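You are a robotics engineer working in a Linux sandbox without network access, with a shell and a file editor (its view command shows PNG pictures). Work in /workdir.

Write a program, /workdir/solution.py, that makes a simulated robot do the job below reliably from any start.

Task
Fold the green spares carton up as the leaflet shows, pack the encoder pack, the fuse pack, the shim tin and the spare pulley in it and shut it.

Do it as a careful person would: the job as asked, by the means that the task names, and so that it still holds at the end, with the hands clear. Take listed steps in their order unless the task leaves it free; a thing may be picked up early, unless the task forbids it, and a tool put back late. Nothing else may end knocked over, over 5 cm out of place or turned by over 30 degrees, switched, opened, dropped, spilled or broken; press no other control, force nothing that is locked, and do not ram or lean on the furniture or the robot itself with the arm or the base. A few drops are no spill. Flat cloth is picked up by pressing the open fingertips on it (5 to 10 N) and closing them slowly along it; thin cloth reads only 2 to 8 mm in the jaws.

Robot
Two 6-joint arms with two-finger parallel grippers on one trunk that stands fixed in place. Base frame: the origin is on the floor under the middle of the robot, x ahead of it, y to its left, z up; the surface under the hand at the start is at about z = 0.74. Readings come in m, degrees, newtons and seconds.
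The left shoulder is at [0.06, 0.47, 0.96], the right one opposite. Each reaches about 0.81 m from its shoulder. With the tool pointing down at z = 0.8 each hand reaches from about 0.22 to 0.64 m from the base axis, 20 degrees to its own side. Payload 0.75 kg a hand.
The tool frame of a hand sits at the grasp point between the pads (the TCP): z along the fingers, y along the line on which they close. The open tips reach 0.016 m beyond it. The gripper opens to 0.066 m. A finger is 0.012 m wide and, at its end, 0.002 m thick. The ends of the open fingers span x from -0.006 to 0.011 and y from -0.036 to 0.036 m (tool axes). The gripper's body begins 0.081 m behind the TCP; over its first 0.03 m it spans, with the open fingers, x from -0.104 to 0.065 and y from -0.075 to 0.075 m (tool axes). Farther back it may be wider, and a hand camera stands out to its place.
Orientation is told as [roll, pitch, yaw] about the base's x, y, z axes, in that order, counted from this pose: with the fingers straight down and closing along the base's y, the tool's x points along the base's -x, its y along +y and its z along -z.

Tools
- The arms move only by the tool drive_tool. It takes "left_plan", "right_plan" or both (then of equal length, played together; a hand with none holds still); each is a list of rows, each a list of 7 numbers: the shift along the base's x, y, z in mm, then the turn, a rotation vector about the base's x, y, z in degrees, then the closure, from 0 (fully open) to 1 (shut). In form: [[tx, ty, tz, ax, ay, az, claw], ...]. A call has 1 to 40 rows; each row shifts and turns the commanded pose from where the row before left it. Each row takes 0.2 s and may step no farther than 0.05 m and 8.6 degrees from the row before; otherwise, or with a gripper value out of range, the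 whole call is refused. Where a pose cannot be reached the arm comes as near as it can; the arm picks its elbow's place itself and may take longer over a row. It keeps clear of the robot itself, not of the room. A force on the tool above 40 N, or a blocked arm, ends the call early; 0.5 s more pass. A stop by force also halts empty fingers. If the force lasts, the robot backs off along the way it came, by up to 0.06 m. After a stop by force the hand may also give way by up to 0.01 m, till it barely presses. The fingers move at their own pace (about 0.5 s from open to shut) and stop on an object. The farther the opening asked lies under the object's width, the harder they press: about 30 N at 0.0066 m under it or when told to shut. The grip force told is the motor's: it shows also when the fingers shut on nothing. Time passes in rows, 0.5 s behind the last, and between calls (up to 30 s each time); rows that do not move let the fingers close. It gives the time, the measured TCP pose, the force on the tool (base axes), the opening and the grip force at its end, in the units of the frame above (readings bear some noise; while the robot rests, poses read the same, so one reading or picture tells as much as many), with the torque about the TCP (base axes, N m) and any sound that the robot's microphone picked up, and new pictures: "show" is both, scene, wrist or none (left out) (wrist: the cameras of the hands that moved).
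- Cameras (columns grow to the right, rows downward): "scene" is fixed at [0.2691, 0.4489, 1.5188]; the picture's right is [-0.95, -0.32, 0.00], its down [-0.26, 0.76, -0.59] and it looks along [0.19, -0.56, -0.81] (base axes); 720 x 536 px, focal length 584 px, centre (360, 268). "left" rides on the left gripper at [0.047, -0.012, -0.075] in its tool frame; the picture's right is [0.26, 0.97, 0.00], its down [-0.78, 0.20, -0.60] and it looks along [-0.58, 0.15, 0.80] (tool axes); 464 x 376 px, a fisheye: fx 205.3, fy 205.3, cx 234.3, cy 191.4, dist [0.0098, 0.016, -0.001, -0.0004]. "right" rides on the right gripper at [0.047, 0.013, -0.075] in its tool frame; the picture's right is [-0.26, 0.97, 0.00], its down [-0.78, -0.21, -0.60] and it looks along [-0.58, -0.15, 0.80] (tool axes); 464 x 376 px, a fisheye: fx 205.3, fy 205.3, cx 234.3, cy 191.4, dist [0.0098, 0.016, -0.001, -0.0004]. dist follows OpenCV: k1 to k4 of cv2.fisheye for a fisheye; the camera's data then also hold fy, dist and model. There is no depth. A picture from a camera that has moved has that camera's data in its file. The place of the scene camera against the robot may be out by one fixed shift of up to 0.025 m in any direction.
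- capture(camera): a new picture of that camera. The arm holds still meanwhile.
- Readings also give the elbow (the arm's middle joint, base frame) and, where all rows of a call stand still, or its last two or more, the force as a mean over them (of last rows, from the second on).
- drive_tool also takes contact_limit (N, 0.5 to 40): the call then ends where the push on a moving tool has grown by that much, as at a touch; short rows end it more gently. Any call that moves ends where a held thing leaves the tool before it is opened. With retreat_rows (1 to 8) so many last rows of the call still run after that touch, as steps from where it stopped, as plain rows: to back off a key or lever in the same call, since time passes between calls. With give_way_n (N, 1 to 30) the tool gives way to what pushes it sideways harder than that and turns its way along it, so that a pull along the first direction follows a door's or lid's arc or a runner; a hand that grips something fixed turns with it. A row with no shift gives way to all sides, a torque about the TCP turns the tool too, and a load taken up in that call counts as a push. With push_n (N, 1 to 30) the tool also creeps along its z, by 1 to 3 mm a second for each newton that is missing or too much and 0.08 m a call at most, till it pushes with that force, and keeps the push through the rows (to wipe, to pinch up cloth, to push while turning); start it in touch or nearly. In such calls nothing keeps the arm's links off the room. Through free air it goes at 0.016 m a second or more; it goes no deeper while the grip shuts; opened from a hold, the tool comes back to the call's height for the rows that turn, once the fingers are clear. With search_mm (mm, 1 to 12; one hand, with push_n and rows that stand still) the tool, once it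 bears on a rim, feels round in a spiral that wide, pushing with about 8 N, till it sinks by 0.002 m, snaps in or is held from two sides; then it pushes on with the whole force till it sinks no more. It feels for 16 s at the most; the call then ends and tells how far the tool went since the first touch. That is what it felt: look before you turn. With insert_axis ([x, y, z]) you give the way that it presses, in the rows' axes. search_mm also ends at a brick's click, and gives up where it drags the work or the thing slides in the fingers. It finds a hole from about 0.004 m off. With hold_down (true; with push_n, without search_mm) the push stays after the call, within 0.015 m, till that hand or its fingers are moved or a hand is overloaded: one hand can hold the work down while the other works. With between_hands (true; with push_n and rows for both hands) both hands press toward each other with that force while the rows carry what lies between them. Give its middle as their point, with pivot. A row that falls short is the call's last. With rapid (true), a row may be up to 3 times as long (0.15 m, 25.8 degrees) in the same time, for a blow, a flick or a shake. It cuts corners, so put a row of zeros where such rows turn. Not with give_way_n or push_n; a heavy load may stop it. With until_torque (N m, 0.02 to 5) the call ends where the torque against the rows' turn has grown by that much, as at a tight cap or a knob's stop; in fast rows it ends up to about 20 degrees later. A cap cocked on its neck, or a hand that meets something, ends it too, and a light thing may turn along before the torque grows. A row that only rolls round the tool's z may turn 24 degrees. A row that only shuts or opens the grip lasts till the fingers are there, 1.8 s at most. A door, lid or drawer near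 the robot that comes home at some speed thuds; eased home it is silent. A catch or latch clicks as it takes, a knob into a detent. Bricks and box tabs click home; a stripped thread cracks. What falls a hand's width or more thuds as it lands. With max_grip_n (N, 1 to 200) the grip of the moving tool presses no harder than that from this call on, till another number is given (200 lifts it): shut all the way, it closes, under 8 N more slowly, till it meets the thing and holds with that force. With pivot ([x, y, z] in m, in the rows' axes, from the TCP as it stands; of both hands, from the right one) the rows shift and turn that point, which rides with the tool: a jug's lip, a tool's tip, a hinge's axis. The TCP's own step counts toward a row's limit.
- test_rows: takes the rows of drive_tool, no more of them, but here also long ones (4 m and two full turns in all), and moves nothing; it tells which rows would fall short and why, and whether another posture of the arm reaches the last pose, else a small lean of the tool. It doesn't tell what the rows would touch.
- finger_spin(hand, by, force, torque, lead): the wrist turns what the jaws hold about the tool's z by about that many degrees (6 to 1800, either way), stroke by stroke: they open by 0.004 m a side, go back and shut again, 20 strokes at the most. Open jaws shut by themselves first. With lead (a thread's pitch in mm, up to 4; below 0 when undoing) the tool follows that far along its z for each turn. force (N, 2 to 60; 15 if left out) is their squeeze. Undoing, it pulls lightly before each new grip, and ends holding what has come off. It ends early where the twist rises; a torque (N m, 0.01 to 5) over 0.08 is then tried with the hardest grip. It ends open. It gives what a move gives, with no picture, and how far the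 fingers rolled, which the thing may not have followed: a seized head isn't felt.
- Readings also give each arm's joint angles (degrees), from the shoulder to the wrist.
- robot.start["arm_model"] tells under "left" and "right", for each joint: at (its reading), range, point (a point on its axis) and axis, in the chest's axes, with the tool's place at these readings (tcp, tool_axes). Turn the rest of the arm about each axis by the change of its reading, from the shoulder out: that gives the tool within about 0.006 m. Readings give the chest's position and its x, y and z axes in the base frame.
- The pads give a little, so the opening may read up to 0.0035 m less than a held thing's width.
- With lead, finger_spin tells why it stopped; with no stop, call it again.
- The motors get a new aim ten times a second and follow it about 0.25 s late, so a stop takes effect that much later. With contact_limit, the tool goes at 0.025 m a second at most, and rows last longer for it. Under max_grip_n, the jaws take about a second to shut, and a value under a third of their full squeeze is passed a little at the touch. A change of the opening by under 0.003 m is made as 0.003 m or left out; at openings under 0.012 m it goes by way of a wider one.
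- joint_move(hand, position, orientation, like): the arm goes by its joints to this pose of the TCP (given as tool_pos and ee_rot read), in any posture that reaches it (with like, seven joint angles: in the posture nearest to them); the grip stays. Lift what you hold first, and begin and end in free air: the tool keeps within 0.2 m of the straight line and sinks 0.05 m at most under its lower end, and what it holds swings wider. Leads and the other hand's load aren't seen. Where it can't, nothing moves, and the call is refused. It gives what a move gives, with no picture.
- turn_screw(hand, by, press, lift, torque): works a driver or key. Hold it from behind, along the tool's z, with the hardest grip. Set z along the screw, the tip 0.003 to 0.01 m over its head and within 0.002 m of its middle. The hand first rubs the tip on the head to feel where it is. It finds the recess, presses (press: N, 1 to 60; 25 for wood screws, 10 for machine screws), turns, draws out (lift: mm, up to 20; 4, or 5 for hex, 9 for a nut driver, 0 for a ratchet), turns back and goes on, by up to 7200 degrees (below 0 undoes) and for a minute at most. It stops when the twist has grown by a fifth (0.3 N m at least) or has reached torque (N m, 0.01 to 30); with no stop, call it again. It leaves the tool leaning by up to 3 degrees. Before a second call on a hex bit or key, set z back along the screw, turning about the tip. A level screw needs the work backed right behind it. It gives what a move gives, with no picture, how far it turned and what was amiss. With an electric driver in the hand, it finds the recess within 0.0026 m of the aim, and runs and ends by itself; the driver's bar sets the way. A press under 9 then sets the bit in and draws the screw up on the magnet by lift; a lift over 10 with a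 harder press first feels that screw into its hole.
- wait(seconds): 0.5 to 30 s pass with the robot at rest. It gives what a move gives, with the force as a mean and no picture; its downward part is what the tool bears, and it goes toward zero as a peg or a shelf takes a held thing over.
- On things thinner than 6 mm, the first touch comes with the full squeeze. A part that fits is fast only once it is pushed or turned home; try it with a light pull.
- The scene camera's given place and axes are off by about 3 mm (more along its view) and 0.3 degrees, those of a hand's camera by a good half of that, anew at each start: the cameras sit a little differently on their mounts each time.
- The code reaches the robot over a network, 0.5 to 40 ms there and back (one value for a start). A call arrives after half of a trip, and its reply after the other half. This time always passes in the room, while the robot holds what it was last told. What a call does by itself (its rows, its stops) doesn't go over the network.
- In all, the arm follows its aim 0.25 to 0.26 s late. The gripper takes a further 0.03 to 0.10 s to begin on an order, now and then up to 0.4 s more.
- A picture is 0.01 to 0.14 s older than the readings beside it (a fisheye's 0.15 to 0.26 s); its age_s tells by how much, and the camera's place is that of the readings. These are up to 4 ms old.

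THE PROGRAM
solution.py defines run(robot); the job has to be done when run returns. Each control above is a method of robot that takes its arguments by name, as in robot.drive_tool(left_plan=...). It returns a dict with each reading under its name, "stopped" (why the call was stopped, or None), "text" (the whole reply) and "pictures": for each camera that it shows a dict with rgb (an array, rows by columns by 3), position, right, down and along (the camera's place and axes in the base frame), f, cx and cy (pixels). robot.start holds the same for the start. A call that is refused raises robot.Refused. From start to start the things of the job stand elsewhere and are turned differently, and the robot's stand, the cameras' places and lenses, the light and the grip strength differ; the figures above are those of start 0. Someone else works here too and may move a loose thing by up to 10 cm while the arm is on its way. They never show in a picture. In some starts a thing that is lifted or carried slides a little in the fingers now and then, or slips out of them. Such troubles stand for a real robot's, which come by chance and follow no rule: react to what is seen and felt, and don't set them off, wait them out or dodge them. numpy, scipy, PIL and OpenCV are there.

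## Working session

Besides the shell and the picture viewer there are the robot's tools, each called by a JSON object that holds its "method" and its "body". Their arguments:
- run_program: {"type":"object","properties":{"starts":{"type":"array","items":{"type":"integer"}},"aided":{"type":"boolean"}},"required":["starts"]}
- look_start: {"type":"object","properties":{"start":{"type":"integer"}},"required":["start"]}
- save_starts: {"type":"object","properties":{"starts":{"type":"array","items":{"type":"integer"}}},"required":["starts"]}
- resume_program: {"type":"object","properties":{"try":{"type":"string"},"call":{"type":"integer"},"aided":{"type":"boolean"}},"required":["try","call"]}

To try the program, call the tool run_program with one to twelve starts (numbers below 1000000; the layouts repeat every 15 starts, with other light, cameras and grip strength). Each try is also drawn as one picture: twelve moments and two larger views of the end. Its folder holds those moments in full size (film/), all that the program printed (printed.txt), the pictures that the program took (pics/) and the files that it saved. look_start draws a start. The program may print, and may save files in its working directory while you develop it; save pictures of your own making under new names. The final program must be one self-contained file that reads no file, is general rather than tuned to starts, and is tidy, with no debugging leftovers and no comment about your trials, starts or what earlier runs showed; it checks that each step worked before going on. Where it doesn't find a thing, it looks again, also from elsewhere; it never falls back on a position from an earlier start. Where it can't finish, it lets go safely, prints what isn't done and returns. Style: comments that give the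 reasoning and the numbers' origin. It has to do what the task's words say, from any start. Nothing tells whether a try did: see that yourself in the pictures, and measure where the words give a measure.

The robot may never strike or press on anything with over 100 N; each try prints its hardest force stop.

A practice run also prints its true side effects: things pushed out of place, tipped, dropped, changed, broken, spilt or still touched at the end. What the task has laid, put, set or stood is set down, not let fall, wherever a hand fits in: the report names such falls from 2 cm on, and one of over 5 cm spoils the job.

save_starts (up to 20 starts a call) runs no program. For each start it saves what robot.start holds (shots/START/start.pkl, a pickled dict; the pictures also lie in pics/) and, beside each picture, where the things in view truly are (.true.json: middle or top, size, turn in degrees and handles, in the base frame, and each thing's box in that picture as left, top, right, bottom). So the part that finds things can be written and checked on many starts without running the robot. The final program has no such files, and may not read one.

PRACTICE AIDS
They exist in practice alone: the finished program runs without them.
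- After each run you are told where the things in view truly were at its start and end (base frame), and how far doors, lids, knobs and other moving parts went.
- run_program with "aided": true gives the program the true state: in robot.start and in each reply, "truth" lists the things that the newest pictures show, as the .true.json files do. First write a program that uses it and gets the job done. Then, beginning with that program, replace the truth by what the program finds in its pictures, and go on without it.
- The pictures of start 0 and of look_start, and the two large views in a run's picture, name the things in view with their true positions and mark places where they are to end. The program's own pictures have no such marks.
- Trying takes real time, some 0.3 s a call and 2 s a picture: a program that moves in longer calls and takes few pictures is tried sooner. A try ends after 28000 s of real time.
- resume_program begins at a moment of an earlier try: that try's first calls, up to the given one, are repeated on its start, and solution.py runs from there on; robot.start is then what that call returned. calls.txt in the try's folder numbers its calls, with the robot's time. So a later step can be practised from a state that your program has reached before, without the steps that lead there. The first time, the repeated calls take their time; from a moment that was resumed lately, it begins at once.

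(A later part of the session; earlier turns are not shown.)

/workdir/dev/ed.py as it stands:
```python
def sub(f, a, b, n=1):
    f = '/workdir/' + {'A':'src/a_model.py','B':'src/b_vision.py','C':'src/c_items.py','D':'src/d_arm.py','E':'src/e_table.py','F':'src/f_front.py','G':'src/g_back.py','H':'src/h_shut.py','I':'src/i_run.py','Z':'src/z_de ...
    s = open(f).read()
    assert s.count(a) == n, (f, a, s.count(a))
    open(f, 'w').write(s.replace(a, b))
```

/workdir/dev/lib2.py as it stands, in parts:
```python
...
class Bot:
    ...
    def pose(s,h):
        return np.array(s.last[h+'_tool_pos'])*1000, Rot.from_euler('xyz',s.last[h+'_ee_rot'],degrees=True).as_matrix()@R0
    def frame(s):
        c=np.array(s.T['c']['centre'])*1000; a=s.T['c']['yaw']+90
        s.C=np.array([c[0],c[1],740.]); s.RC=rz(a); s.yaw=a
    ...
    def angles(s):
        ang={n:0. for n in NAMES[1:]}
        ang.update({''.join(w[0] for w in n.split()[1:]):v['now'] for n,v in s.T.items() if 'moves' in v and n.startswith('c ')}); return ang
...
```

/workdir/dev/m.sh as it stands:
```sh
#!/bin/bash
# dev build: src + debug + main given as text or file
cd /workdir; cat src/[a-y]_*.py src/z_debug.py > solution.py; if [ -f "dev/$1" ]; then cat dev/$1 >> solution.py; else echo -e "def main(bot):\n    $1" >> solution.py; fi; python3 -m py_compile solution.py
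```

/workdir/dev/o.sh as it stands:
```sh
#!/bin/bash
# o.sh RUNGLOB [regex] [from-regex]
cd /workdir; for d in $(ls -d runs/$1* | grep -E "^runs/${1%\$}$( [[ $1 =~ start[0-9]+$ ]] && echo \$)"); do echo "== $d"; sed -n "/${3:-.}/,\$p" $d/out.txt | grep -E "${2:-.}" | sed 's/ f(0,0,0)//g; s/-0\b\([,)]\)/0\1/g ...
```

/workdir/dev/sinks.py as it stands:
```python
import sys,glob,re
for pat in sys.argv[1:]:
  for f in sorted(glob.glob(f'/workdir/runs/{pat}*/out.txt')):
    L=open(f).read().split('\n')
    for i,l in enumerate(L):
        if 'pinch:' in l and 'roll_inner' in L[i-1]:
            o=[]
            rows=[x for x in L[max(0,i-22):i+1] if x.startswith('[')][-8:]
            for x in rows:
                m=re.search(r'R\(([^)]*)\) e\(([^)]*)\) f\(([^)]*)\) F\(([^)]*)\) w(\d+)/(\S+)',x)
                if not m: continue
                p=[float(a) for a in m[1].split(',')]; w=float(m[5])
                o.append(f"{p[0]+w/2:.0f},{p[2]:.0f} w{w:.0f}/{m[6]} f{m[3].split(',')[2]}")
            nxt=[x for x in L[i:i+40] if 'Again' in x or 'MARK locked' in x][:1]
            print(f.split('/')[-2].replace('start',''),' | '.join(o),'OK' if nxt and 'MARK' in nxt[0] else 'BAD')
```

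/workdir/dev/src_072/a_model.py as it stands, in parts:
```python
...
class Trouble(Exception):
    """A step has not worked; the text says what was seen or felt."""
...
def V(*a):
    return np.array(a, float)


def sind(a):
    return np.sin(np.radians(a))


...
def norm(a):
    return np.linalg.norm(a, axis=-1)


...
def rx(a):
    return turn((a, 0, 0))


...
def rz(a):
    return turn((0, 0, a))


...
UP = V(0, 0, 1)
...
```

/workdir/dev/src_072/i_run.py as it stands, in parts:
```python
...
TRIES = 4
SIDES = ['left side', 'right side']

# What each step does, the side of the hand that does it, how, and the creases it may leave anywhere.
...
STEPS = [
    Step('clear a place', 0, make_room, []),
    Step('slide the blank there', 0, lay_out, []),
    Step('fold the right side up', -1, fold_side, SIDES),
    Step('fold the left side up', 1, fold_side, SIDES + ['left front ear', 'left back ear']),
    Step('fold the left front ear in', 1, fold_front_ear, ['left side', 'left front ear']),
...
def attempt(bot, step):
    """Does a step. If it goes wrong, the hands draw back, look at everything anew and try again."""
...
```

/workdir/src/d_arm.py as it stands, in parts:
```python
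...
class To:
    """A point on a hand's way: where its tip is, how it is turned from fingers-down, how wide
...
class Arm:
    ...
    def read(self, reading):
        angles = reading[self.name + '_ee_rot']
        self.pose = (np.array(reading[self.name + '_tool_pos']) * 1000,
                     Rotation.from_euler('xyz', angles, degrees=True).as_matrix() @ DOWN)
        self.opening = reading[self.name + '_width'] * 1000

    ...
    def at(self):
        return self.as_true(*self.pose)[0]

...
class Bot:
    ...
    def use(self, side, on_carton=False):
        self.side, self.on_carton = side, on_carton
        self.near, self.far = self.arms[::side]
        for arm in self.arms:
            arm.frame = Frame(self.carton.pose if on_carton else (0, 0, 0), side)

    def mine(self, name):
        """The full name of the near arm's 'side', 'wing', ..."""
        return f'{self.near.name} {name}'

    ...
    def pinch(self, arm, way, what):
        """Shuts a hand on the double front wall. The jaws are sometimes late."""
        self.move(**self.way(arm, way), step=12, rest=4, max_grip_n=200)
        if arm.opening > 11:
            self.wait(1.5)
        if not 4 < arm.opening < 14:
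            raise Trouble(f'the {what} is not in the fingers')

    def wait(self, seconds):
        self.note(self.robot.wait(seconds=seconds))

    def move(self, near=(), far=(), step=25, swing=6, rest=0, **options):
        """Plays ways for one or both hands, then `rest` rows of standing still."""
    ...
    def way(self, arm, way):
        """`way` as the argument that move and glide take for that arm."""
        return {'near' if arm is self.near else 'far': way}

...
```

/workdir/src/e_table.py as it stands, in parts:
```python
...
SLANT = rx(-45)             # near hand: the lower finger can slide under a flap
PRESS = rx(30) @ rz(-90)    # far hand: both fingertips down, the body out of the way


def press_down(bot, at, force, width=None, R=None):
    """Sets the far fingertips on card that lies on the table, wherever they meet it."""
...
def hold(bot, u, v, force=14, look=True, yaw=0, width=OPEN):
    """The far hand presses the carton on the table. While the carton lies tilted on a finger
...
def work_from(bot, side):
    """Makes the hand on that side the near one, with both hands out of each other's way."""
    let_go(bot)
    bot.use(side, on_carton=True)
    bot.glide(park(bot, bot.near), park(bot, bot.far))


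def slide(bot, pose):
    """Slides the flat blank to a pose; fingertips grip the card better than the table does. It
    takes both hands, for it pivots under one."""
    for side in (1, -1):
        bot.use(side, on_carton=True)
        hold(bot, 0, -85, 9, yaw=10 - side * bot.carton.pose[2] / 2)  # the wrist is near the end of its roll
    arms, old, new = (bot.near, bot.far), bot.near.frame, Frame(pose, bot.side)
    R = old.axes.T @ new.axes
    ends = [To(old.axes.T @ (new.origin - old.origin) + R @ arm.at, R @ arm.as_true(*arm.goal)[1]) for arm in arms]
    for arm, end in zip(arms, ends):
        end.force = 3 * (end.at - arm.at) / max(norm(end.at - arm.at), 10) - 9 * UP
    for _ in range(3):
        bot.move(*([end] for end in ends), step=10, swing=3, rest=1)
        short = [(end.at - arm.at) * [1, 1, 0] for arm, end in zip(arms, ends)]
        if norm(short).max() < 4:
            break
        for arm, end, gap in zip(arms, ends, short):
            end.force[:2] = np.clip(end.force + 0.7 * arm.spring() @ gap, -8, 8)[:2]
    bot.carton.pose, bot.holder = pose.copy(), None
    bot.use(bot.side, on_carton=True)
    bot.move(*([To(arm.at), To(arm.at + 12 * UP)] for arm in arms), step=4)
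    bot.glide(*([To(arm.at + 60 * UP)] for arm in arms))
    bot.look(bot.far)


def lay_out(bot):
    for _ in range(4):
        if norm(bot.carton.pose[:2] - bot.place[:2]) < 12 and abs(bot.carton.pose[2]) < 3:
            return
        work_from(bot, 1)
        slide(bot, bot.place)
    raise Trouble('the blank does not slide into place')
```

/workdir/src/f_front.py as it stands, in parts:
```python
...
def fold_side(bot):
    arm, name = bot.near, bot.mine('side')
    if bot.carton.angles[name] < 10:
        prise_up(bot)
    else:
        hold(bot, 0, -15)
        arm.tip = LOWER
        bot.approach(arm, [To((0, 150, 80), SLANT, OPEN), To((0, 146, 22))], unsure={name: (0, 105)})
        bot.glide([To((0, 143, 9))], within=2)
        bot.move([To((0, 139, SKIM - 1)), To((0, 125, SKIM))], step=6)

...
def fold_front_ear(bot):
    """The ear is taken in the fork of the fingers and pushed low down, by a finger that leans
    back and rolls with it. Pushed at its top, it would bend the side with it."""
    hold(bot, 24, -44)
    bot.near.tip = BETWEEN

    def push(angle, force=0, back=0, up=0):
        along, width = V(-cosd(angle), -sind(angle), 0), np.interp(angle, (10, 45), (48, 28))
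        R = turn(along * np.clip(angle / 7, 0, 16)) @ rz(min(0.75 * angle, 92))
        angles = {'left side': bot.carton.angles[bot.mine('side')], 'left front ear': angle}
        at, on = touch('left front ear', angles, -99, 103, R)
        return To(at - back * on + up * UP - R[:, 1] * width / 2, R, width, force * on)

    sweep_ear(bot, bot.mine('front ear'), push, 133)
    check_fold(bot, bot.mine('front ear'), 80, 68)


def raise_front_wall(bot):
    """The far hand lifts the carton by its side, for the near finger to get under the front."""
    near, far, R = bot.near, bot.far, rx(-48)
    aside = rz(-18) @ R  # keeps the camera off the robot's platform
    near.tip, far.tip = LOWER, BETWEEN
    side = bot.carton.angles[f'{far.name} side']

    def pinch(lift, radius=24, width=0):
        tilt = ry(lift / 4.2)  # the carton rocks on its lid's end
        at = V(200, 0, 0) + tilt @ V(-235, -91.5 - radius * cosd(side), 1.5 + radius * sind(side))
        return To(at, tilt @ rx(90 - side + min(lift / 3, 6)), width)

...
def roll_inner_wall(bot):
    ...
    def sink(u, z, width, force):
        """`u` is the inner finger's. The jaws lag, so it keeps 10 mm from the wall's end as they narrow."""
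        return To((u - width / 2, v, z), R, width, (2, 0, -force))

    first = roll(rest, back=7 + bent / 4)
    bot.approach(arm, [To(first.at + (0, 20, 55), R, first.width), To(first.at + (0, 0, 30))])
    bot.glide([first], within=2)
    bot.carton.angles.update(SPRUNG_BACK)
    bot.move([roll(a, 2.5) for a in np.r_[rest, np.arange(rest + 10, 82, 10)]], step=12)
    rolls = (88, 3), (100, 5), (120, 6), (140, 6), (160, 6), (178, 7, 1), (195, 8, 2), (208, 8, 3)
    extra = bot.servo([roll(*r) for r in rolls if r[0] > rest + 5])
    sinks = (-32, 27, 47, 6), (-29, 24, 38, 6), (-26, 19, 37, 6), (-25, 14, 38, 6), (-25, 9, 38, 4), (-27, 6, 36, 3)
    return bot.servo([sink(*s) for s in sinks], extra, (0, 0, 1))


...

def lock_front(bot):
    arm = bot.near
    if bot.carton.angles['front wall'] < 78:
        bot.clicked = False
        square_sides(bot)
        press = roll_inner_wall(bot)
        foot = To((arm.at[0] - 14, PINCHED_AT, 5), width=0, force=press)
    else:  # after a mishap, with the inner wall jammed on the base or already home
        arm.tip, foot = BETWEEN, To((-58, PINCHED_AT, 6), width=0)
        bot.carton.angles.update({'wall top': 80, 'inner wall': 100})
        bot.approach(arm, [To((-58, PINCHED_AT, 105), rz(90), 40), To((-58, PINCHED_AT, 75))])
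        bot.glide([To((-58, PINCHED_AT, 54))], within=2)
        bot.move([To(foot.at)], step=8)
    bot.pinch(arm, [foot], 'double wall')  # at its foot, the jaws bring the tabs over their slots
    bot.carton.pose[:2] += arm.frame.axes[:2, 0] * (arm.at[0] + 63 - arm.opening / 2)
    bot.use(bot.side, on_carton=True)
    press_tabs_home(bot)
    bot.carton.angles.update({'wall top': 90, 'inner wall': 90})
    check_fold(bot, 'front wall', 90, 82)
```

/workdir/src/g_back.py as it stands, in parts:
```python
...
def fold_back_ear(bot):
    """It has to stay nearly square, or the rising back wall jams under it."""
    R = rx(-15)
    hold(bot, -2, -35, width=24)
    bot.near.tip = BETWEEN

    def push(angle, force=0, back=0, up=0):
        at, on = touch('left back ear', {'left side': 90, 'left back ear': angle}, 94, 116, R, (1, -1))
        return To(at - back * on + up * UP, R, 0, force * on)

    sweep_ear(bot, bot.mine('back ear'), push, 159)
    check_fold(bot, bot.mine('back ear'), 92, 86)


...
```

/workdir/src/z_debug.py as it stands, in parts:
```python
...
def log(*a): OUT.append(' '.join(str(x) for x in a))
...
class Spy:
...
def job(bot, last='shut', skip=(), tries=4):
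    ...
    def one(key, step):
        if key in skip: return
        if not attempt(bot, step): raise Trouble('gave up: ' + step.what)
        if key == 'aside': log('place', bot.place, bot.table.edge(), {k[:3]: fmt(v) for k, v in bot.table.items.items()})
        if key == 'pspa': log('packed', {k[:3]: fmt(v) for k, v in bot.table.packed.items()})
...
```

View /tmp/m.png

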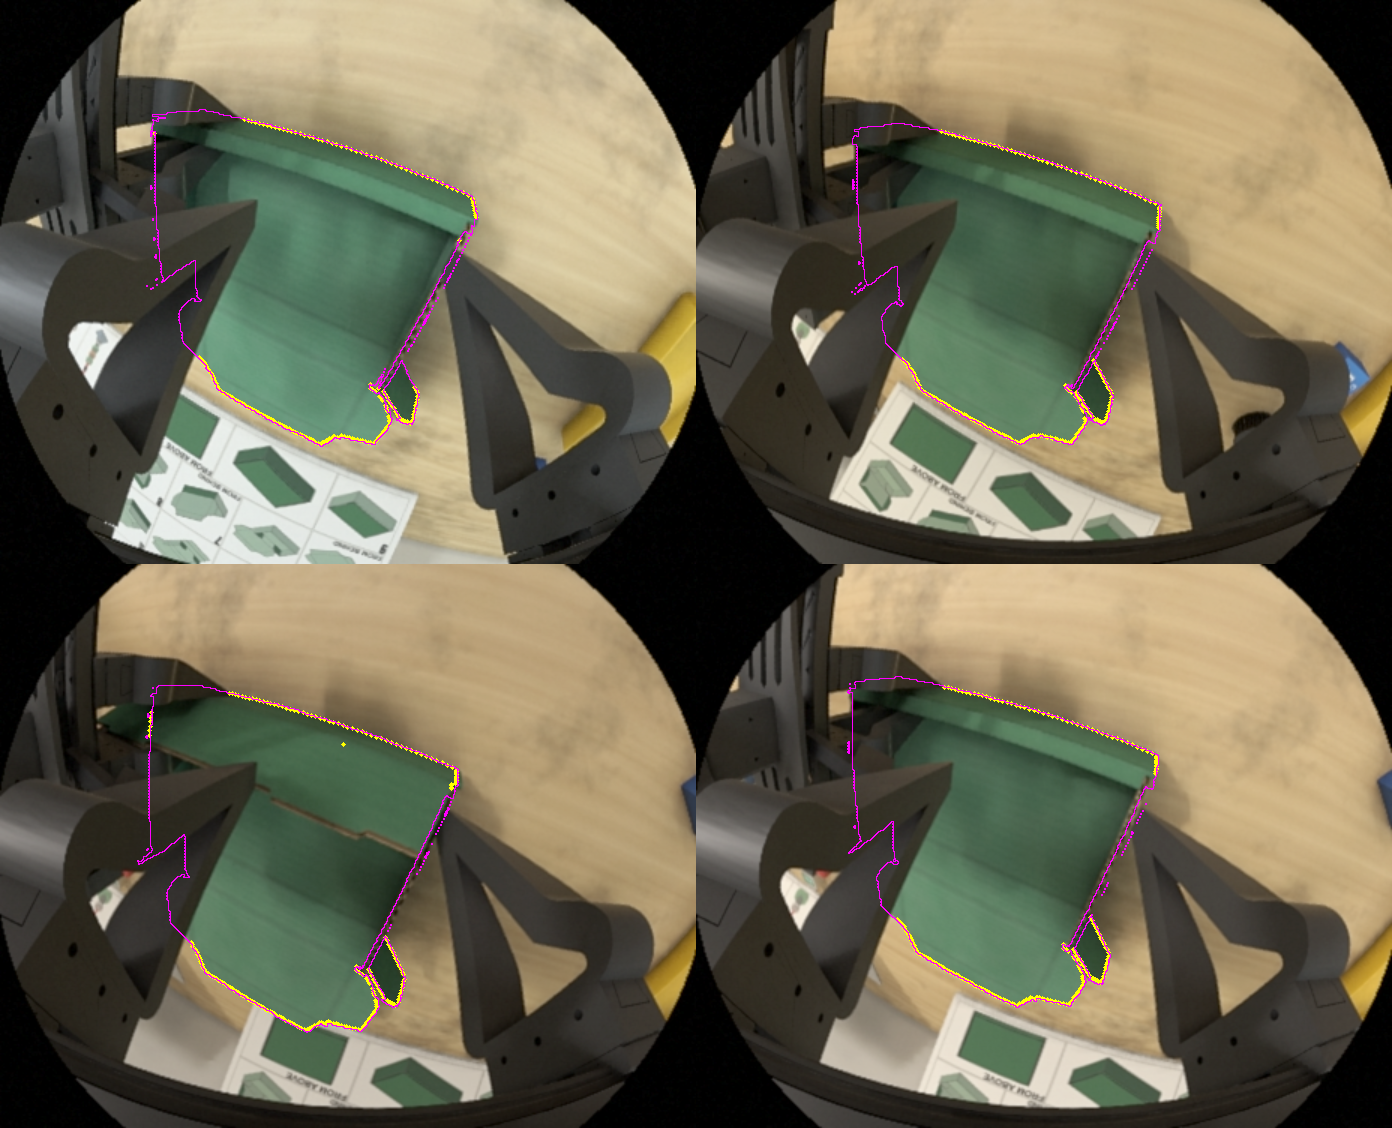

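```bash
cd /workdir; cat > /tmp/e.py <<'E'
exec(open('/workdir/dev/ed.py').read())
sub('F','''        """`u` is the inner finger's. The jaws lag, so it keeps 10 mm from the wall's end as they narrow."""''',
'''        """`u` is the inner finger's. The wall's end gets past it in jaws over 47 mm wide, so they narrow first."""''')
sub('F','''    sinks = (-32, 27, 47, 6), (-29, 24, 38, 6), (-26, 19, 37, 6), (-25, 14, 38, 6), (-25, 9, 38, 4), (-27, 6, 36, 3)
''','''    sinks = (-39, 29, 42, 6), (-33, 24, 37, 6), (-28, 19, 37, 6), (-25, 14, 37, 6), (-25, 9, 37, 4), (-27, 6, 36, 3)
''')
sub('F','''    bot.carton.pose[:2] += arm.frame.axes[:2, 0] * (arm.at[0] + 63 - arm.opening / 2)
''','''    if arm.at[2] > 16:
        raise Trouble('the inner wall has slipped past the finger')
    bot.carton.pose[:2] += arm.frame.axes[:2, 0] * (arm.at[0] + 63 - arm.opening / 2)
''')
sub('D','''        """Shuts a hand on the double front wall. The jaws are sometimes late."""''',
'''        """Shuts a hand on the double front wall. The jaws may be late, or a fingertip stuck on the base."""''')
sub('D','''        if arm.opening > 11:
            self.wait(1.5)
''','''        if arm.opening > 11:
            self.move(**self.way(arm, [To(arm.at + 2 * UP, force=3 * UP)]), rest=6)
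''')
sub('E','''    """Slides the flat blank to a pose; fingertips grip the card better than the table does. It
    takes both hands, for it pivots under one."""
    for side in (1, -1):
        bot.use(side, on_carton=True)
        hold(bot, 0, -85, 9, yaw=10 - side * bot.carton.pose[2] / 2)  # the wrist is near the end of its roll
''','''    """Slides the blank to a pose; fingertips grip the card better than the table does. It takes
    both hands, for it pivots under one, as far apart as its sides let them."""
    spot = (0, -85) if max(bot.carton.angles[name] for name in SIDES) < 5 else (20, -46)
    for side in (1, -1):
        bot.use(side, on_carton=True)
        hold(bot, *spot, 9, yaw=10 - side * bot.carton.pose[2] / 2)  # the wrist is near the end of its roll
''')
sub('E','''def lay_out(bot):
    for _ in range(4):
        if norm(bot.carton.pose[:2] - bot.place[:2]) < 12 and abs(bot.carton.pose[2]) < 3:
            return
        work_from(bot, 1)
        slide(bot, bot.place)
''','''def lay_out(bot, within=12):
    """Slides the blank to its place unless it is seen within so many mm of it, and a quarter as many degrees."""
    side = bot.side
    for _ in range(4):
        if norm(bot.carton.pose[:2] - bot.place[:2]) < within and abs(bot.carton.pose[2]) < within / 4:
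            return
        work_from(bot, 1)
        slide(bot, bot.place)
        work_from(bot, side)
''')
sub('I',"SIDES = ['left side', 'right side']\n","")
sub('E',"PRESS = rx(30) @ rz(-90)    # far hand: both fingertips down, the body out of the way\n",
"PRESS = rx(30) @ rz(-90)    # far hand: both fingertips down, the body out of the way\nSIDES = ['left side', 'right side']\nASTRAY = 36                 # so far the work may push the blank before it is slid back\n")
sub('F',"""    arm, name = bot.near, bot.mine('side')
    if bot.carton.angles[name] < 10:""","""    lay_out(bot, ASTRAY)
    arm, name = bot.near, bot.mine('side')
    if bot.carton.angles[name] < 10:""")
sub('F',"""    hold(bot, 24, -44)
""","""    lay_out(bot, ASTRAY)
    hold(bot, 24, -44)
""")
sub('F',"""    near, far, R = bot.near, bot.far, rx(-48)
""","""    lay_out(bot, ASTRAY)
    near, far, R = bot.near, bot.far, rx(-48)
""")
sub('F',"""def lock_front(bot):
    arm = bot.near
""","""def lock_front(bot):
    lay_out(bot, ASTRAY)
    arm = bot.near
""")
sub('G',"""    R = rx(-15)
    hold(bot, -2, -35, width=24)
""","""    lay_out(bot, ASTRAY)
    R = rx(-15)
    hold(bot, -2, -35, width=24)
""")
E
python3 /tmp/e.py
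for r in runs/07[3-5]*; do [ -f $r/out.txt ] && { echo -n "${r#runs/} $(grep -o 'place \[[^]]*\]' $r/out.txt | head -1) "; for k in out side1 side2 ear1 ear2 front locked bear1; do grep -B12 "MARK $k " $r/out.txt | grep -o "true ([^)]*) est ([^)]*)" | tail -1 | sed 's/true //; s/ est ([^,]*,[^,]*,/e/; s/)$//' | tr '\n' ' '; done; echo; }; done
```

```text
073_start1 place [395.   0.   0.] (394,7,-2)e-0.1 (396,8,-1)e-1.6 (387,4,-2)e-0.0 (384,5,-2)e1.1 (384,5,-1)e-0.6 (388,6,-2)e-0.3 (388,6,-2)e0.4 (388,5,-2)e-0.2 
073_start10 place [395.   0.   0.] (391,2,1)e-0.4 (391,2,2)e-0.9 (387,-3,2)e-1.4 (385,-1,2)e0.5 (384,0,2)e-1.3 (387,2,1)e-0.5 (387,5,1)e-1.2 (388,4,1)e-1.1 
073_start11 place [395.   0.   0.] (390,6,-2)e1.3 (384,2,-2)e-1.7 (376,-8,-2)e1.0 (371,-3,-1)e0.1 (370,-3,-1)e0.1 (370,8,-5)e-0.8 (370,11,-4)e0.8 (369,11,-4)e-0.1 
073_start14 place [395.   0.   0.] (394,0,-3)e0.1 (392,0,-3)e1.0 (391,-2,-3)e0.1 (390,-2,-2)e0.0 (391,-3,-3)e0.9 (397,4,-4)e0.6 (399,4,-5)e0.6 (399,3,-5)e0.3 
073_start7  
073_start9 place [395.   0.   0.] (391,5,-1)e0.3 (394,7,0)e-0.7 (388,7,0)e0.7 (380,14,-1)e-0.1 (379,14,-1)e-0.6 (380,14,-4)e0.1 (383,14,-4)e-0.4 (383,14,-4)e-0.4 
074_start11 place [395.   0.   0.] (393,6,-2)e0.7 (391,6,-1)e-2.2 (384,-3,-2)e1.2 (379,3,-1)e0.2 (378,4,-1)e0.1 (380,12,-5)e-1.5 (397,9,-4)e0.2 (396,10,-4)e-0.4 
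074_start15 place [395.   0.   0.] (396,2,-3)e1.7 (392,1,-2)e1.4 (392,1,-3)e1.0 (391,3,-3)e2.3 (390,3,-3)e1.2 (395,20,-8)e1.6 (397,20,-8)e0.5 (397,20,-8)e0.1 
074_start17 place [395.   0.   0.] (391,-4,0)e1.0 (392,-3,1)e1.0 (390,-3,0)e1.1 (386,-3,1)e1.3 (385,-3,1)e0.2 (389,17,-5)e0.2 (389,16,-5)e0.3 (389,16,-5)e0.1 
075_start11 place [395.   0.   0.] (394,4,0)e0.7 
075_start18 place [395.   0.   0.] (390,3,-2)e0.7 (389,3,-1)e-0.3 (389,3,-2)e0.5 (385,7,-2)e0.3 (385,7,-2)e-0.3 (387,13,-4)e0.1 (389,16,-4)e-0.6 (389,15,-4)e-0.5 
075_start19 place [395.  25.   0.] (397,27,-2)e0.4 (392,25,-2)e-1.0 (388,19,-3)e0.7 (385,25,-2)e-0.4 (386,25,-2)e-0.6 (389,25,-4)e0.0 (385,24,-4)e-0.4 (385,24,-4)e-0.7 
075_start20 place [395.   0.   0.] (397,6,-2)e0.6 
075_start21 place [395.  20.   0.] (398,31,1)e-1.0 (398,36,2)e-0.2 (396,33,1)e-0.6 (393,35,1)e0.4 (393,35,1)e-0.7 (397,50,-5)e-0.4 (402,49,-5)e0.1 (402,49,-5)e0.1 
075_start7 place [395.  20.   0.] (396,32,0)e-0.6 (396,35,0)e0.9 (393,31,0)e0.0 (392,32,1)e0.2 (392,32,1)e-0.5 (393,50,-5)e0.3 
```

```bash
cd /workdir; cat > dev/x1.py <<'E'
def main(bot):
    job(bot, last='front')
    work_from(bot, 1); slide(bot, V(380, 60, -17))
    log('NOW'); log('ok', attempt(bot, STEPS[7]))
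E
dev/m.sh x1.py
```

```text
(no output)
```

{"method": "resume_program", "body": {"try": "075_start7", "call": 204, "aided": true}}

```text
start 7: the program ran to its end; ended at 481 s after 92 calls; force stops 0; side effects: none; picture: runs/078_start7/film.png
truly, at the start (base frame, m): green spares carton middle [0.378, 0.119, 0.741], turned -90.0 degrees; encoder pack middle [0.292, 0.309, 0.749], turned -34.0 degrees; green spares carton inside top [0.38, 0.119, 0.743], turned -90.0 degrees; fuse pack middle [0.341, -0.165, 0.749], turned 42.0 degrees; shim tin middle [0.561, -0.067, 0.749], turned 93.0 degrees; spare pulley middle [0.551, 0.32, 0.748], turned 26.0 degrees; green spares carton right side middle [0.379, 0.006, 0.741], turned to 0.0 degrees (shut 90.0, open 0.0); green spares carton right front ear middle [0.293, 0.005, 0.741], turned to -0.0 degrees (shut 90.0, open 0.0); green spares carton right back ear middle [0.461, 0.006, 0.741], turned to 0.0 degrees (shut 90.0, open 0.0); green spares carton front wall middle [0.295, 0.118, 0.741], turned to -0.0 degrees (shut 90.0, open 0.0); green spares carton left side middle [0.377, 0.232, 0.741], turned to 0.0 degrees (shut 90.0, open 0.0); yellow tray middle [0.405, 0.42, 0.752], turned -180.0 degrees; scrap tray middle [0.505, -0.22, 0.754], turned -90.0 degrees; green spares carton wall top middle [0.27, 0.118, 0.741], turned to -0.0 degrees (shut 90.0, open 0.0); green spares carton left back ear middle [0.46, 0.232, 0.741], turned to 0.0 degrees (shut 90.0, open 0.0); green spares carton inner wall middle [0.245, 0.118, 0.741], turned to 0.0 degrees (shut 90.0, open 0.0)
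truly, at the end (base frame, m): green spares carton middle [0.398, 0.023, 0.742], turned -101.0 degrees; encoder pack middle [0.292, 0.309, 0.749], turned -34.0 degrees; green spares carton inside top [0.4, 0.022, 0.743], turned -101.0 degrees; fuse pack middle [0.34, -0.236, 0.749], turned 0.0 degrees; shim tin middle [0.606, -0.248, 0.749], turned 93.0 degrees; spare pulley middle [0.551, 0.32, 0.748], turned 26.0 degrees; green spares carton wall top middle [0.34, 0.034, 0.784], turned to 91.5 degrees (shut 90.0, open 0.0); green spares carton inner wall middle [0.344, 0.033, 0.763], turned to 87.6 degrees (shut 90.0, open 0.0); green spares carton front wall middle [0.337, 0.034, 0.763], turned to 89.3 degrees (shut 90.0, open 0.0); green spares carton right side middle [0.381, -0.067, 0.763], turned to 91.8 degrees (shut 90.0, open 0.0); green spares carton left side middle [0.415, 0.112, 0.763], turned to 91.8 degrees (shut 90.0, open 0.0); green spares carton left back ear middle [0.493, 0.114, 0.764], turned to -42.8 degrees (shut 90.0, open 0.0); green spares carton right back ear middle [0.459, -0.09, 0.764], turned to -20.2 degrees (shut 90.0, open 0.0); green spares carton back wall middle [0.48, 0.007, 0.742], turned to -0.2 degrees (shut 90.0, open 0.0); green spares carton right lid wing middle [0.539, -0.109, 0.742], turned to 0.1 degrees (shut 90.0, open 0.0); green spares carton lid middle [0.556, -0.008, 0.742], turned to -0.1 degrees (shut 90.0, open 0.0)
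truly, parts that move: green spares carton right side turns from 90 (shut) to 0 (open) degrees: 0 at the start, 0 to 92.1 on the way, 91.8 at the end; green spares carton right front ear turns from 90 (shut) to 0 (open) degrees: -0 at the start, -0 to 90.1 on the way, 89.6 at the end; green spares carton right back ear turns from 90 (shut) to 0 (open) degrees: 0 at the start, -44 to 0 on the way, -20.2 at the end; green spares carton front wall turns from 90 (shut) to 0 (open) degrees: -0 at the start, -0 to 90.7 on the way, 89.3 at the end; green spares carton left side turns from 90 (shut) to 0 (open) degrees: 0 at the start, 0 to 92.1 on the way, 91.8 at the end; green spares carton wall top turns from 90 (shut) to 0 (open) degrees: -0 at the start, -0 to 98.3 on the way, 91.5 at the end; green spares carton left back ear turns from 90 (shut) to 0 (open) degrees: 0 at the start, -47.6 to 0 on the way, -42.8 at the end; green spares carton inner wall turns from 90 (shut) to 0 (open) degrees: 0 at the start, 0 to 109.7 on the way, 87.6 at the end
```

```bash
cd /workdir; W=210 dev/o.sh 078 ">>|slide|Again|NOW|NEAR|STOP|pinch|ok|END"; python3 dev/sinks.py 078
```

```text
== runs/078_start7
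   >> #0 hold:1315 r m0.84 fix(0.6,-0.6,3.6,0.3,-0.9,0.3) true (393,49,-5) est (-0.5,-2.1,-0.0)  ls=85 rs=86 lfe=83 rfe=84 lbe=-43 rbe=-44 fw=51
   >> #1 hold:1315 l m0.78 fix(-2.2,-1.9,-2.2,1.7,-2.7,-1.3) true (392,49,-5) est (2.2,-0.5,0.5) tilt 1 ls=85 rs=78~83 lfe=83 rfe=82 lbe=-43 rbe=-42 fw=51
[383] slide:1360 R(-5,40,9) e(1.7,2.5,-1.3) f(-3,-1,-9) F(9,-6,4) w66/0 L(10,-43,9) e(-4.4,3.6,0.4) f(-2,-1,-9) F(-3,1,16) w66/0 
[384] slide:1360 R(-6,40,9) e(1.1,2.0,-1.5) f(-2,-3,-9) F(4,-2,5) w66/0 L(9,-43,8) e(-4.7,3.6,0.2) f(-1,-2,-9) F(-7,1,15) w66/0 
[385] slide:1360 R(-7,40,9) e(0.2,2.0,-1.4) f(-1,-5,-9) F(6,-2,4) w66/0 L(10,-43,9) e(-4.5,3.5,0.3) f(0,-2,-9) F(3,6,17) w66/1 
[387] slide:1368 R(18,50,14) e(-1.3,3.2,-7.4) F(2,-4,-6) w66/0 L(17,-37,19) e(-0.4,0.1,-1.3) F(9,3,-7) w66/0 
[388] slide:1369 R(17,52,69) e(-0.4,1.5,-4.5) F(4,-9,-5) w66/0 L(17,-37,78) e(0.4,-0.0,-0.9) F(1,0,-6) w66/0 
   >> #2 slide:1370 l m0.87 fix(-1.4,-1.1,-2.5,0.7,-2.3,-2.0) true (379,57,-13) est (1.0,2.7,-0.6)  ls=82 rs=80 lfe=81 rfe=82 lbe=-43 rbe=-34~-42 fw=51
NOW
   >> #3 hold:1315 r m0.86 fix(1.2,0.5,0.8,1.2,0.0,-0.1) true (379,57,-13) est (1.0,0.3,0.4)  ls=82 rs=80 lfe=81 rfe=82 lbe=-43 rbe=-34 fw=51
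   >> #4 hold:1315 l m0.58* fix(-2.8,-0.2,-3.6,1.3,-2.6,-1.2) true (381,55,-14) est (2.1,-0.0,0.1)  ls=82 rs=65~80 lfe=81 rfe=82 lbe=-43 rbe=-11~-36 fw=50
[414] slide:1360 R(35,65,5) e(-12.5,-4.9,-0.2) f(2,2,-9) F(-10,2,15) w66/0 L(29,-19,5) e(-0.9,-2.7,-2.0) f(1,3,-9) F(6,0,1) w66/0 
[415] slide:1360 R(39,67,5) e(-8.0,-3.3,-0.1) f(4,2,-9) F(-5,-4,15) w66/0 L(23,-9,5) e(-6.7,7.4,-2.1) f(3,5,-9) F(4,1,-2) w66/0 
[416] slide:1360 R(45,68,5) e(-2.4,-1.4,-0.3) f(5,3,-9) F(-5,-4,16) w66/0 L(26,-13,4) e(-3.3,3.2,-2.3) f(5,5,-9) F(1,0,-2) w66/0 
[417] slide:1368 R(15,43,12) e(-0.3,0.8,-4.4) F(9,-8,-5) w66/0 L(16,-42,15) e(-0.4,-0.0,-1.7) F(6,7,-6) w66/0 
[419] slide:1369 R(15,44,69) e(0.0,0.8,-3.3) F(0,0,-6) w66/0 L(17,-42,74) e(0.6,-0.3,-1.1) F(0,0,-5) w66/0 
   >> #5 slide:1370 l m0.88 fix(-2.3,-1.7,-1.7,0.3,-2.2,0.9) true (395,23,-11) est (1.6,-1.3,2.2)  ls=82 rs=77 lfe=81 rfe=82 lbe=-43 rbe=-20~-36 fw=50
   >> #6 square_sides:1582 r m0.86 fix(2.6,-1.2,2.3,1.0,-0.7,0.1) true (395,23,-11) est (-1.3,-0.1,0.7)  ls=82 rs=77 lfe=81 rfe=82 lbe=-43 rbe=-20~-36 fw=50
   >> #7 square_sides:1582 l m0.94 fix(-4.4,0.8,-4.2,0.9,-1.9,-0.5) true (395,23,-11) est (-1.1,-0.2,0.5)  ls=82 rs=77 lfe=81 rfe=82 lbe=-43 rbe=-20~-36 fw=50
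   >> #8 hold:1315 l m0.78 fix(-3.0,-1.2,-1.8,0.2,-2.1,-0.7) true (397,23,-11) est (-0.6,0.6,0.4)  ls=92 rs=92 lfe=88~81 rfe=88~85 lbe=-43 rbe=-20~-36 fw=50
   >> #9 roll_inner_wall:1618 r m0.79 fix(-0.3,-0.2,0.8,1.1,0.5,0.4) true (398,22,-11) est (2.5,0.6,-0.0)  ls=92 rs=92 lfe=88~81 rfe=88 lbe=-43 rbe=-20~-36 fw=50
[462] roll_inner_wall:1625 R(-46,55,7) e(0.0,0.0,0.0) F(-2,6,-1) w37/3 L(55,-26,6) e(0.0,0.0,0.0) F(2,1,3) w66/0 STOP stopped in row 1 (right hand): the held thing left the tool; the commanded pose is now the m
[465] pinch:918 R(-60,55,4) e(0.3,-1.0,-1.1) f(0,0,2) F(5,-13,-7) w9/17 
   >> #10 press_tabs_home:1635 l m0.92 fix(-1.7,-1.1,-2.2,-0.1,-2.4,-0.7) true (398,22,-11) est (0.6,1.6,0.4)  lbe=-43 rbe=-20~-36 wt=70~75 iw=110~105
   >> #11 lock_front:1668 r m0.87 fix(0.6,-0.7,0.1,1.4,0.5,0.2) true (398,23,-11) est (1.5,0.1,0.1)  lbe=-43 rbe=-20~-36
ok True
END t=481 calls=296 pics=12 real=147 cpu=4 from 22:48:10
078_7 -30,31 w43/0 f-2 | -28,24 w37/1 f-3 | -27,20 w38/2 f-3 | -26,15 w38/3 f-4 | -26,11 w39/4 f-2 | -28,7 w37/3 f0 | -28,4 w37/3 f-3 | -56,4 w9/17 f2 BAD
```

```bash
cd /workdir; cat > /tmp/e.py <<'E'
exec(open('/workdir/dev/ed.py').read())
sub('E','''    both hands, for it pivots under one, as far apart as its sides let them."""
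    spot = (0, -85) if max(bot.carton.angles[name] for name in SIDES) < 5 else (20, -46)
''','''    both hands, for it pivots under one. Once a side is up, they only have room on the lid."""
    u = 135 * (max(bot.carton.angles[name] for name in SIDES) > 5)
''')
sub('E',"hold(bot, *spot, 9, yaw","hold(bot, u, -85, 9, yaw")
E
python3 /tmp/e.py; dev/m.sh x1.py
```

```text
(no output)
```

{"method": "resume_program", "body": {"try": "075_start7", "call": 204, "aided": true}}

```text
start 7: the program ran to its end; ended at 377 s after 15 calls; force stops 0; side effects: kit box lid is still touched; kit box right back ear is still touched; kit box left back ear is still touched; picture: runs/079_start7/film.png
truly, at the start (base frame, m): green spares carton middle [0.378, 0.119, 0.741], turned -90.0 degrees; encoder pack middle [0.292, 0.309, 0.749], turned -34.0 degrees; green spares carton inside top [0.38, 0.119, 0.743], turned -90.0 degrees; fuse pack middle [0.341, -0.165, 0.749], turned 42.0 degrees; shim tin middle [0.561, -0.067, 0.749], turned 93.0 degrees; spare pulley middle [0.551, 0.32, 0.748], turned 26.0 degrees; green spares carton right side middle [0.379, 0.006, 0.741], turned to 0.0 degrees (shut 90.0, open 0.0); green spares carton right front ear middle [0.293, 0.005, 0.741], turned to -0.0 degrees (shut 90.0, open 0.0); green spares carton right back ear middle [0.461, 0.006, 0.741], turned to 0.0 degrees (shut 90.0, open 0.0); green spares carton front wall middle [0.295, 0.118, 0.741], turned to -0.0 degrees (shut 90.0, open 0.0); green spares carton left side middle [0.377, 0.232, 0.741], turned to 0.0 degrees (shut 90.0, open 0.0); yellow tray middle [0.405, 0.42, 0.752], turned -180.0 degrees; scrap tray middle [0.505, -0.22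, 0.754], turned -90.0 degrees; green spares carton wall top middle [0.27, 0.118, 0.741], turned to -0.0 degrees (shut 90.0, open 0.0); green spares carton left back ear middle [0.46, 0.232, 0.741], turned to 0.0 degrees (shut 90.0, open 0.0); green spares carton inner wall middle [0.245, 0.118, 0.741], turned to 0.0 degrees (shut 90.0, open 0.0)
truly, at the end (base frame, m): green spares carton middle [0.393, 0.05, 0.742], turned -95.0 degrees; encoder pack middle [0.292, 0.309, 0.749], turned -34.0 degrees; green spares carton inside top [0.395, 0.05, 0.743], turned -95.0 degrees; fuse pack middle [0.34, -0.236, 0.749], turned 0.0 degrees; shim tin middle [0.606, -0.248, 0.749], turned 93.0 degrees; spare pulley middle [0.551, 0.32, 0.748], turned 26.0 degrees; green spares carton left lid wing middle [0.565, 0.139, 0.742], turned to 1.4 degrees (shut 90.0, open 0.0); green spares carton right lid wing middle [0.548, -0.066, 0.741], turned to 0.0 degrees (shut 90.0, open 0.0); green spares carton right back ear middle [0.458, -0.067, 0.761], turned to -47.6 degrees (shut 90.0, open 0.0); green spares carton left back ear middle [0.477, 0.155, 0.76], turned to -46.2 degrees (shut 90.0, open 0.0); green spares carton lid middle [0.554, 0.037, 0.741], turned to 0.1 degrees (shut 90.0, open 0.0); green spares carton back wall middle [0.476, 0.043, 0.742], turned to -0.1 degrees (shut 90.0, open 0.0); green spares carton lid flap middle [0.627, 0.03, 0.741], turned to 0.0 degrees (shut 90.0, open 0.0); green spares carton right side middle [0.385, -0.043, 0.763], turned to 84.1 degrees (shut 90.0, open 0.0); green spares carton left side middle [0.401, 0.144, 0.763], turned to 82.2 degrees (shut 90.0, open 0.0); scrap tray middle [0.505, -0.22, 0.754], turned -90.0 degrees
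truly, parts that move: green spares carton right side turns from 90 (shut) to 0 (open) degrees: 0 at the start, 0 to 85.9 on the way, 84.1 at the end; green spares carton right front ear turns from 90 (shut) to 0 (open) degrees: -0 at the start, -0 to 83.9 on the way, 82.4 at the end; green spares carton right back ear turns from 90 (shut) to 0 (open) degrees: 0 at the start, -47.6 to 0 on the way, -47.6 at the end; green spares carton front wall turns from 90 (shut) to 0 (open) degrees: -0 at the start, -0 to 51.4 on the way, 51.4 at the end; green spares carton left side turns from 90 (shut) to 0 (open) degrees: 0 at the start, 0 to 85.3 on the way, 82.2 at the end; green spares carton wall top turns from 90 (shut) to 0 (open) degrees: -0 at the start, -0 to 1.4 on the way, 1.4 at the end; green spares carton left back ear turns from 90 (shut) to 0 (open) degrees: 0 at the start, -46.2 to 0 on the way, -46.2 at the end; green spares carton inner wall turns from 90 (shut) to 0 (open) degrees: 0 at the start, 0 to 1.4 on the way, 1.4 at the end
```

```bash
cd /workdir; W=210 dev/o.sh 079 ">>|slide|Again|NOW|NEAR|STOP|pinch|ok|END|FAIL"; python3 dev/sinks.py 079
```

```text
== runs/079_start7
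   >> #0 hold:1315 r m0.84 fix(0.7,-1.5,2.8,1.2,0.3,0.6) true (393,50,-5) est (-0.9,-1.0,0.3)  ls=85 rs=86 lfe=83 rfe=84~80 lbe=-43 rbe=-44 fw=51
   >> #1 hold:1315 l m0.83 fix(-1.9,-1.5,-1.2,0.7,-1.8,-1.0) true (393,50,-5) est (0.2,-0.3,-0.0)  ls=85 rs=84 lfe=83 rfe=84~80 lbe=-43 rbe=-47 fw=51
[377] slide:1360 R(136,85,5) e(-0.2,0.6,-0.3) f(0,0,-9) F(-1,1,9) w66/0 L(137,-86,6) e(0.0,-0.1,-0.1) f(0,0,-9) F(2,2,9) w65/0 
FAIL the left arm cannot reach 858
END t=377 calls=219 pics=2 real=23 cpu=1 from 22:51:50
```

```bash
cd /workdir; cat > /tmp/e.py <<'E'
exec(open('/workdir/dev/ed.py').read())
sub('E','''    both hands, for it pivots under one. Once a side is up, they only have room on the lid."""
    u = 135 * (max(bot.carton.angles[name] for name in SIDES) > 5)
''','''    both hands, for it pivots under one. Between raised sides they stand one behind the other."""
    flat, toward = max(bot.carton.angles[name] for name in SIDES) < 5, np.copysign(1, bot.carton.pose[2])
''')
sub('E',"        hold(bot, u, -85, 9, yaw","        spot = (0, -85) if flat else (5 if side == toward else 120, -35)\n        hold(bot, *spot, 9, yaw")
E
python3 /tmp/e.py; dev/m.sh x1.py; grep -n -A8 "^def slide" src/e_table.py
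```

```text
297:def slide(bot, pose):
298-    """Slides the blank to a pose; fingertips grip the card better than the table does. It takes
299-    both hands, for it pivots under one. Between raised sides they stand one behind the other."""
300-    flat, toward = max(bot.carton.angles[name] for name in SIDES) < 5, np.copysign(1, bot.carton.pose[2])
301-    for side in (1, -1):
302-        bot.use(side, on_carton=True)
303-        spot = (0, -85) if flat else (5 if side == toward else 120, -35)
304-        hold(bot, *spot, 9, yaw=10 - side * bot.carton.pose[2] / 2)  # the wrist is near the end of its roll
305-    arms, old, new = (bot.near, bot.far), bot.near.frame, Frame(pose, bot.side)
```

{"method": "resume_program", "body": {"try": "075_start7", "call": 204, "aided": true}}

```text
start 7: the program ran to its end; ended at 366 s after 6 calls; force stops 0; side effects: none; picture: runs/080_start7/film.png
truly, at the start (base frame, m): green spares carton middle [0.378, 0.119, 0.741], turned -90.0 degrees; encoder pack middle [0.292, 0.309, 0.749], turned -34.0 degrees; green spares carton inside top [0.38, 0.119, 0.743], turned -90.0 degrees; fuse pack middle [0.341, -0.165, 0.749], turned 42.0 degrees; shim tin middle [0.561, -0.067, 0.749], turned 93.0 degrees; spare pulley middle [0.551, 0.32, 0.748], turned 26.0 degrees; green spares carton right side middle [0.379, 0.006, 0.741], turned to 0.0 degrees (shut 90.0, open 0.0); green spares carton right front ear middle [0.293, 0.005, 0.741], turned to -0.0 degrees (shut 90.0, open 0.0); green spares carton right back ear middle [0.461, 0.006, 0.741], turned to 0.0 degrees (shut 90.0, open 0.0); green spares carton front wall middle [0.295, 0.118, 0.741], turned to -0.0 degrees (shut 90.0, open 0.0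); green spares carton left side middle [0.377, 0.232, 0.741], turned to 0.0 degrees (shut 90.0, open 0.0); yellow tray middle [0.405, 0.42, 0.752], turned -180.0 degrees; scrap tray middle [0.505, -0.22, 0.754], turned -90.0 degrees; green spares carton wall top middle [0.27, 0.118, 0.741], turned to -0.0 degrees (shut 90.0, open 0.0); green spares carton left back ear middle [0.46, 0.232, 0.741], turned to 0.0 degrees (shut 90.0, open 0.0); green spares carton inner wall middle [0.245, 0.118, 0.741], turned to 0.0 degrees (shut 90.0, open 0.0)
truly, at the end (base frame, m): green spares carton middle [0.393, 0.049, 0.742], turned -95.0 degrees; encoder pack middle [0.292, 0.309, 0.749], turned -34.0 degrees; green spares carton inside top [0.394, 0.049, 0.743], turned -95.0 degrees; fuse pack middle [0.34, -0.236, 0.749], turned 0.0 degrees; spare pulley middle [0.551, 0.32, 0.748], turned 26.0 degrees; green spares carton back wall middle [0.476, 0.042, 0.742], turned to -0.0 degrees (shut 90.0, open 0.0); green spares carton lid middle [0.553, 0.036, 0.742], turned to 0.0 degrees (shut 90.0, open 0.0); green spares carton right back ear middle [0.459, -0.066, 0.762], turned to -44.0 degrees (shut 90.0, open 0.0); green spares carton right lid wing middle [0.547, -0.067, 0.742], turned to 0.0 degrees (shut 90.0, open 0.0); green spares carton right side middle [0.385, -0.043, 0.763], turned to 85.9 degrees (shut 90.0, open 0.0); green spares carton lid flap middle [0.627, 0.03, 0.742], turned to 0.0 degrees (shut 90.0, open 0.0); green spares carton left lid wing middle [0.565, 0.138, 0.742], turned to 1.5 degrees (shut 90.0, open 0.0); green spares carton left back ear middle [0.478, 0.152, 0.761], turned to -42.9 degrees (shut 90.0, open 0.0); green spares carton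 left side middle [0.401, 0.142, 0.763], turned to 85.3 degrees (shut 90.0, open 0.0); green spares carton right front ear middle [0.326, -0.011, 0.765], turned to 83.9 degrees (shut 90.0, open 0.0); green spares carton left front ear middle [0.337, 0.121, 0.765], turned to 83.4 degrees (shut 90.0, open 0.0)
truly, parts that move: green spares carton right side turns from 90 (shut) to 0 (open) degrees: 0 at the start, 0 to 85.9 on the way, 85.9 at the end; green spares carton right front ear turns from 90 (shut) to 0 (open) degrees: -0 at the start, -0 to 83.9 on the way, 83.9 at the end; green spares carton right back ear turns from 90 (shut) to 0 (open) degrees: 0 at the start, -44 to 0 on the way, -44 at the end; green spares carton front wall turns from 90 (shut) to 0 (open) degrees: -0 at the start, -0 to 51.4 on the way, 51.4 at the end; green spares carton left side turns from 90 (shut) to 0 (open) degrees: 0 at the start, 0 to 85.3 on the way, 85.3 at the end; green spares carton wall top turns from 90 (shut) to 0 (open) degrees: -0 at the start, -0 to 1.4 on the way, 1.4 at the end; green spares carton left back ear turns from 90 (shut) to 0 (open) degrees: 0 at the start, -42.9 to 0 on the way, -42.9 at the end; green spares carton inner wall turns from 90 (shut) to 0 (open) degrees: 0 at the start, 0 to 1.4 on the way, 1.4 at the end
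```

```bash
cd /workdir; W=210 dev/o.sh 080 ">>|slide|Again|NOW|NEAR|STOP|pinch|ok|END|FAIL"; python3 dev/sinks.py 080
```

```text
== runs/080_start7
   >> #0 hold:1315 r m0.87 fix(0.1,-1.1,3.3,0.6,-0.1,0.5) true (393,49,-5) est (0.5,-1.0,0.2)  ls=85 rs=86 lfe=83 rfe=84 lbe=-43 rbe=-44 fw=51
FAIL the right arm cannot reach 858
END t=366 calls=210 pics=1 real=9 cpu=0 from 22:53:09
```

```bash
cd /workdir; cat > /tmp/e.py <<'E'
exec(open('/workdir/dev/ed.py').read())
sub('E','''    flat, toward = max(bot.carton.angles[name] for name in SIDES) < 5, np.copysign(1, bot.carton.pose[2])
''','''    flat = max(bot.carton.angles[name] for name in SIDES) < 5
    lid_y = bot.carton.pose[1] + 100 * sind(bot.carton.pose[2])  # the nearer hand reaches back there
''')
sub('E',"(5 if side == toward else 120, -35)","(0 if side * lid_y > 0 else 100, -35)")
E
python3 /tmp/e.py; dev/m.sh x1.py
```

```text
(no output)
```

{"method": "resume_program", "body": {"try": "075_start7", "call": 204, "aided": true}}

```text
start 7: the program ran to its end; ended at 478 s after 88 calls; force stops 0; side effects: none; picture: runs/081_start7/film.png
truly, at the start (base frame, m): green spares carton middle [0.378, 0.119, 0.741], turned -90.0 degrees; encoder pack middle [0.292, 0.309, 0.749], turned -34.0 degrees; green spares carton inside top [0.38, 0.119, 0.743], turned -90.0 degrees; fuse pack middle [0.341, -0.165, 0.749], turned 42.0 degrees; shim tin middle [0.561, -0.067, 0.749], turned 93.0 degrees; spare pulley middle [0.551, 0.32, 0.748], turned 26.0 degrees; green spares carton right side middle [0.379, 0.006, 0.741], turned to 0.0 degrees (shut 90.0, open 0.0); green spares carton right front ear middle [0.293, 0.005, 0.741], turned to -0.0 degrees (shut 90.0, open 0.0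); green spares carton right back ear middle [0.461, 0.006, 0.741], turned to 0.0 degrees (shut 90.0, open 0.0); green spares carton front wall middle [0.295, 0.118, 0.741], turned to -0.0 degrees (shut 90.0, open 0.0); green spares carton left side middle [0.377, 0.232, 0.741], turned to 0.0 degrees (shut 90.0, open 0.0); yellow tray middle [0.405, 0.42, 0.752], turned -180.0 degrees; scrap tray middle [0.505, -0.22, 0.754], turned -90.0 degrees; green spares carton wall top middle [0.27, 0.118, 0.741], turned to -0.0 degrees (shut 90.0, open 0.0); green spares carton left back ear middle [0.46, 0.232, 0.741], turned to 0.0 degrees (shut 90.0, open 0.0); green spares carton inner wall middle [0.245, 0.118, 0.741], turned to 0.0 degrees (shut 90.0, open 0.0)
truly, at the end (base frame, m): green spares carton middle [0.394, 0.028, 0.742], turned -97.0 degrees; encoder pack middle [0.292, 0.309, 0.749], turned -34.0 degrees; green spares carton inside top [0.396, 0.027, 0.743], turned -97.0 degrees; fuse pack middle [0.34, -0.236, 0.749], turned 0.0 degrees; shim tin middle [0.606, -0.248, 0.749], turned 93.0 degrees; spare pulley middle [0.551, 0.32, 0.748], turned 26.0 degrees; green spares carton wall top middle [0.336, 0.035, 0.784], turned to 90.8 degrees (shut 90.0, open 0.0); green spares carton inner wall middle [0.34, 0.034, 0.763], turned to 88.3 degrees (shut 90.0, open 0.0); green spares carton front wall middle [0.333, 0.035, 0.763], turned to 89.3 degrees (shut 90.0, open 0.0); green spares carton right side middle [0.384, -0.063, 0.763], turned to 91.8 degrees (shut 90.0, open 0.0); green spares carton left side middle [0.405, 0.118, 0.763], turned to 91.8 degrees (shut 90.0, open 0.0); green spares carton left back ear middle [0.482, 0.125, 0.763], turned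 to -43.0 degrees (shut 90.0, open 0.0); green spares carton right back ear middle [0.462, -0.082, 0.763], turned to -24.1 degrees (shut 90.0, open 0.0); green spares carton back wall middle [0.477, 0.018, 0.742], turned to -0.0 degrees (shut 90.0, open 0.0); green spares carton lid middle [0.554, 0.009, 0.742], turned to -0.0 degrees (shut 90.0, open 0.0); green spares carton left lid wing middle [0.569, 0.11, 0.742], turned to 1.4 degrees (shut 90.0, open 0.0)
truly, parts that move: green spares carton right side turns from 90 (shut) to 0 (open) degrees: 0 at the start, 0 to 92.1 on the way, 91.8 at the end; green spares carton right front ear turns from 90 (shut) to 0 (open) degrees: -0 at the start, -0 to 90.1 on the way, 89.6 at the end; green spares carton right back ear turns from 90 (shut) to 0 (open) degrees: 0 at the start, -44.1 to 0 on the way, -24.1 at the end; green spares carton front wall turns from 90 (shut) to 0 (open) degrees: -0 at the start, -0 to 90.7 on the way, 89.3 at the end; green spares carton left side turns from 90 (shut) to 0 (open) degrees: 0 at the start, 0 to 92.1 on the way, 91.8 at the end; green spares carton wall top turns from 90 (shut) to 0 (open) degrees: -0 at the start, -0 to 98.7 on the way, 90.8 at the end; green spares carton left back ear turns from 90 (shut) to 0 (open) degrees: 0 at the start, -46.6 to 0 on the way, -43 at the end; green spares carton inner wall turns from 90 (shut) to 0 (open) degrees: 0 at the start, 0 to 109.1 on the way, 88.3 at the end
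```

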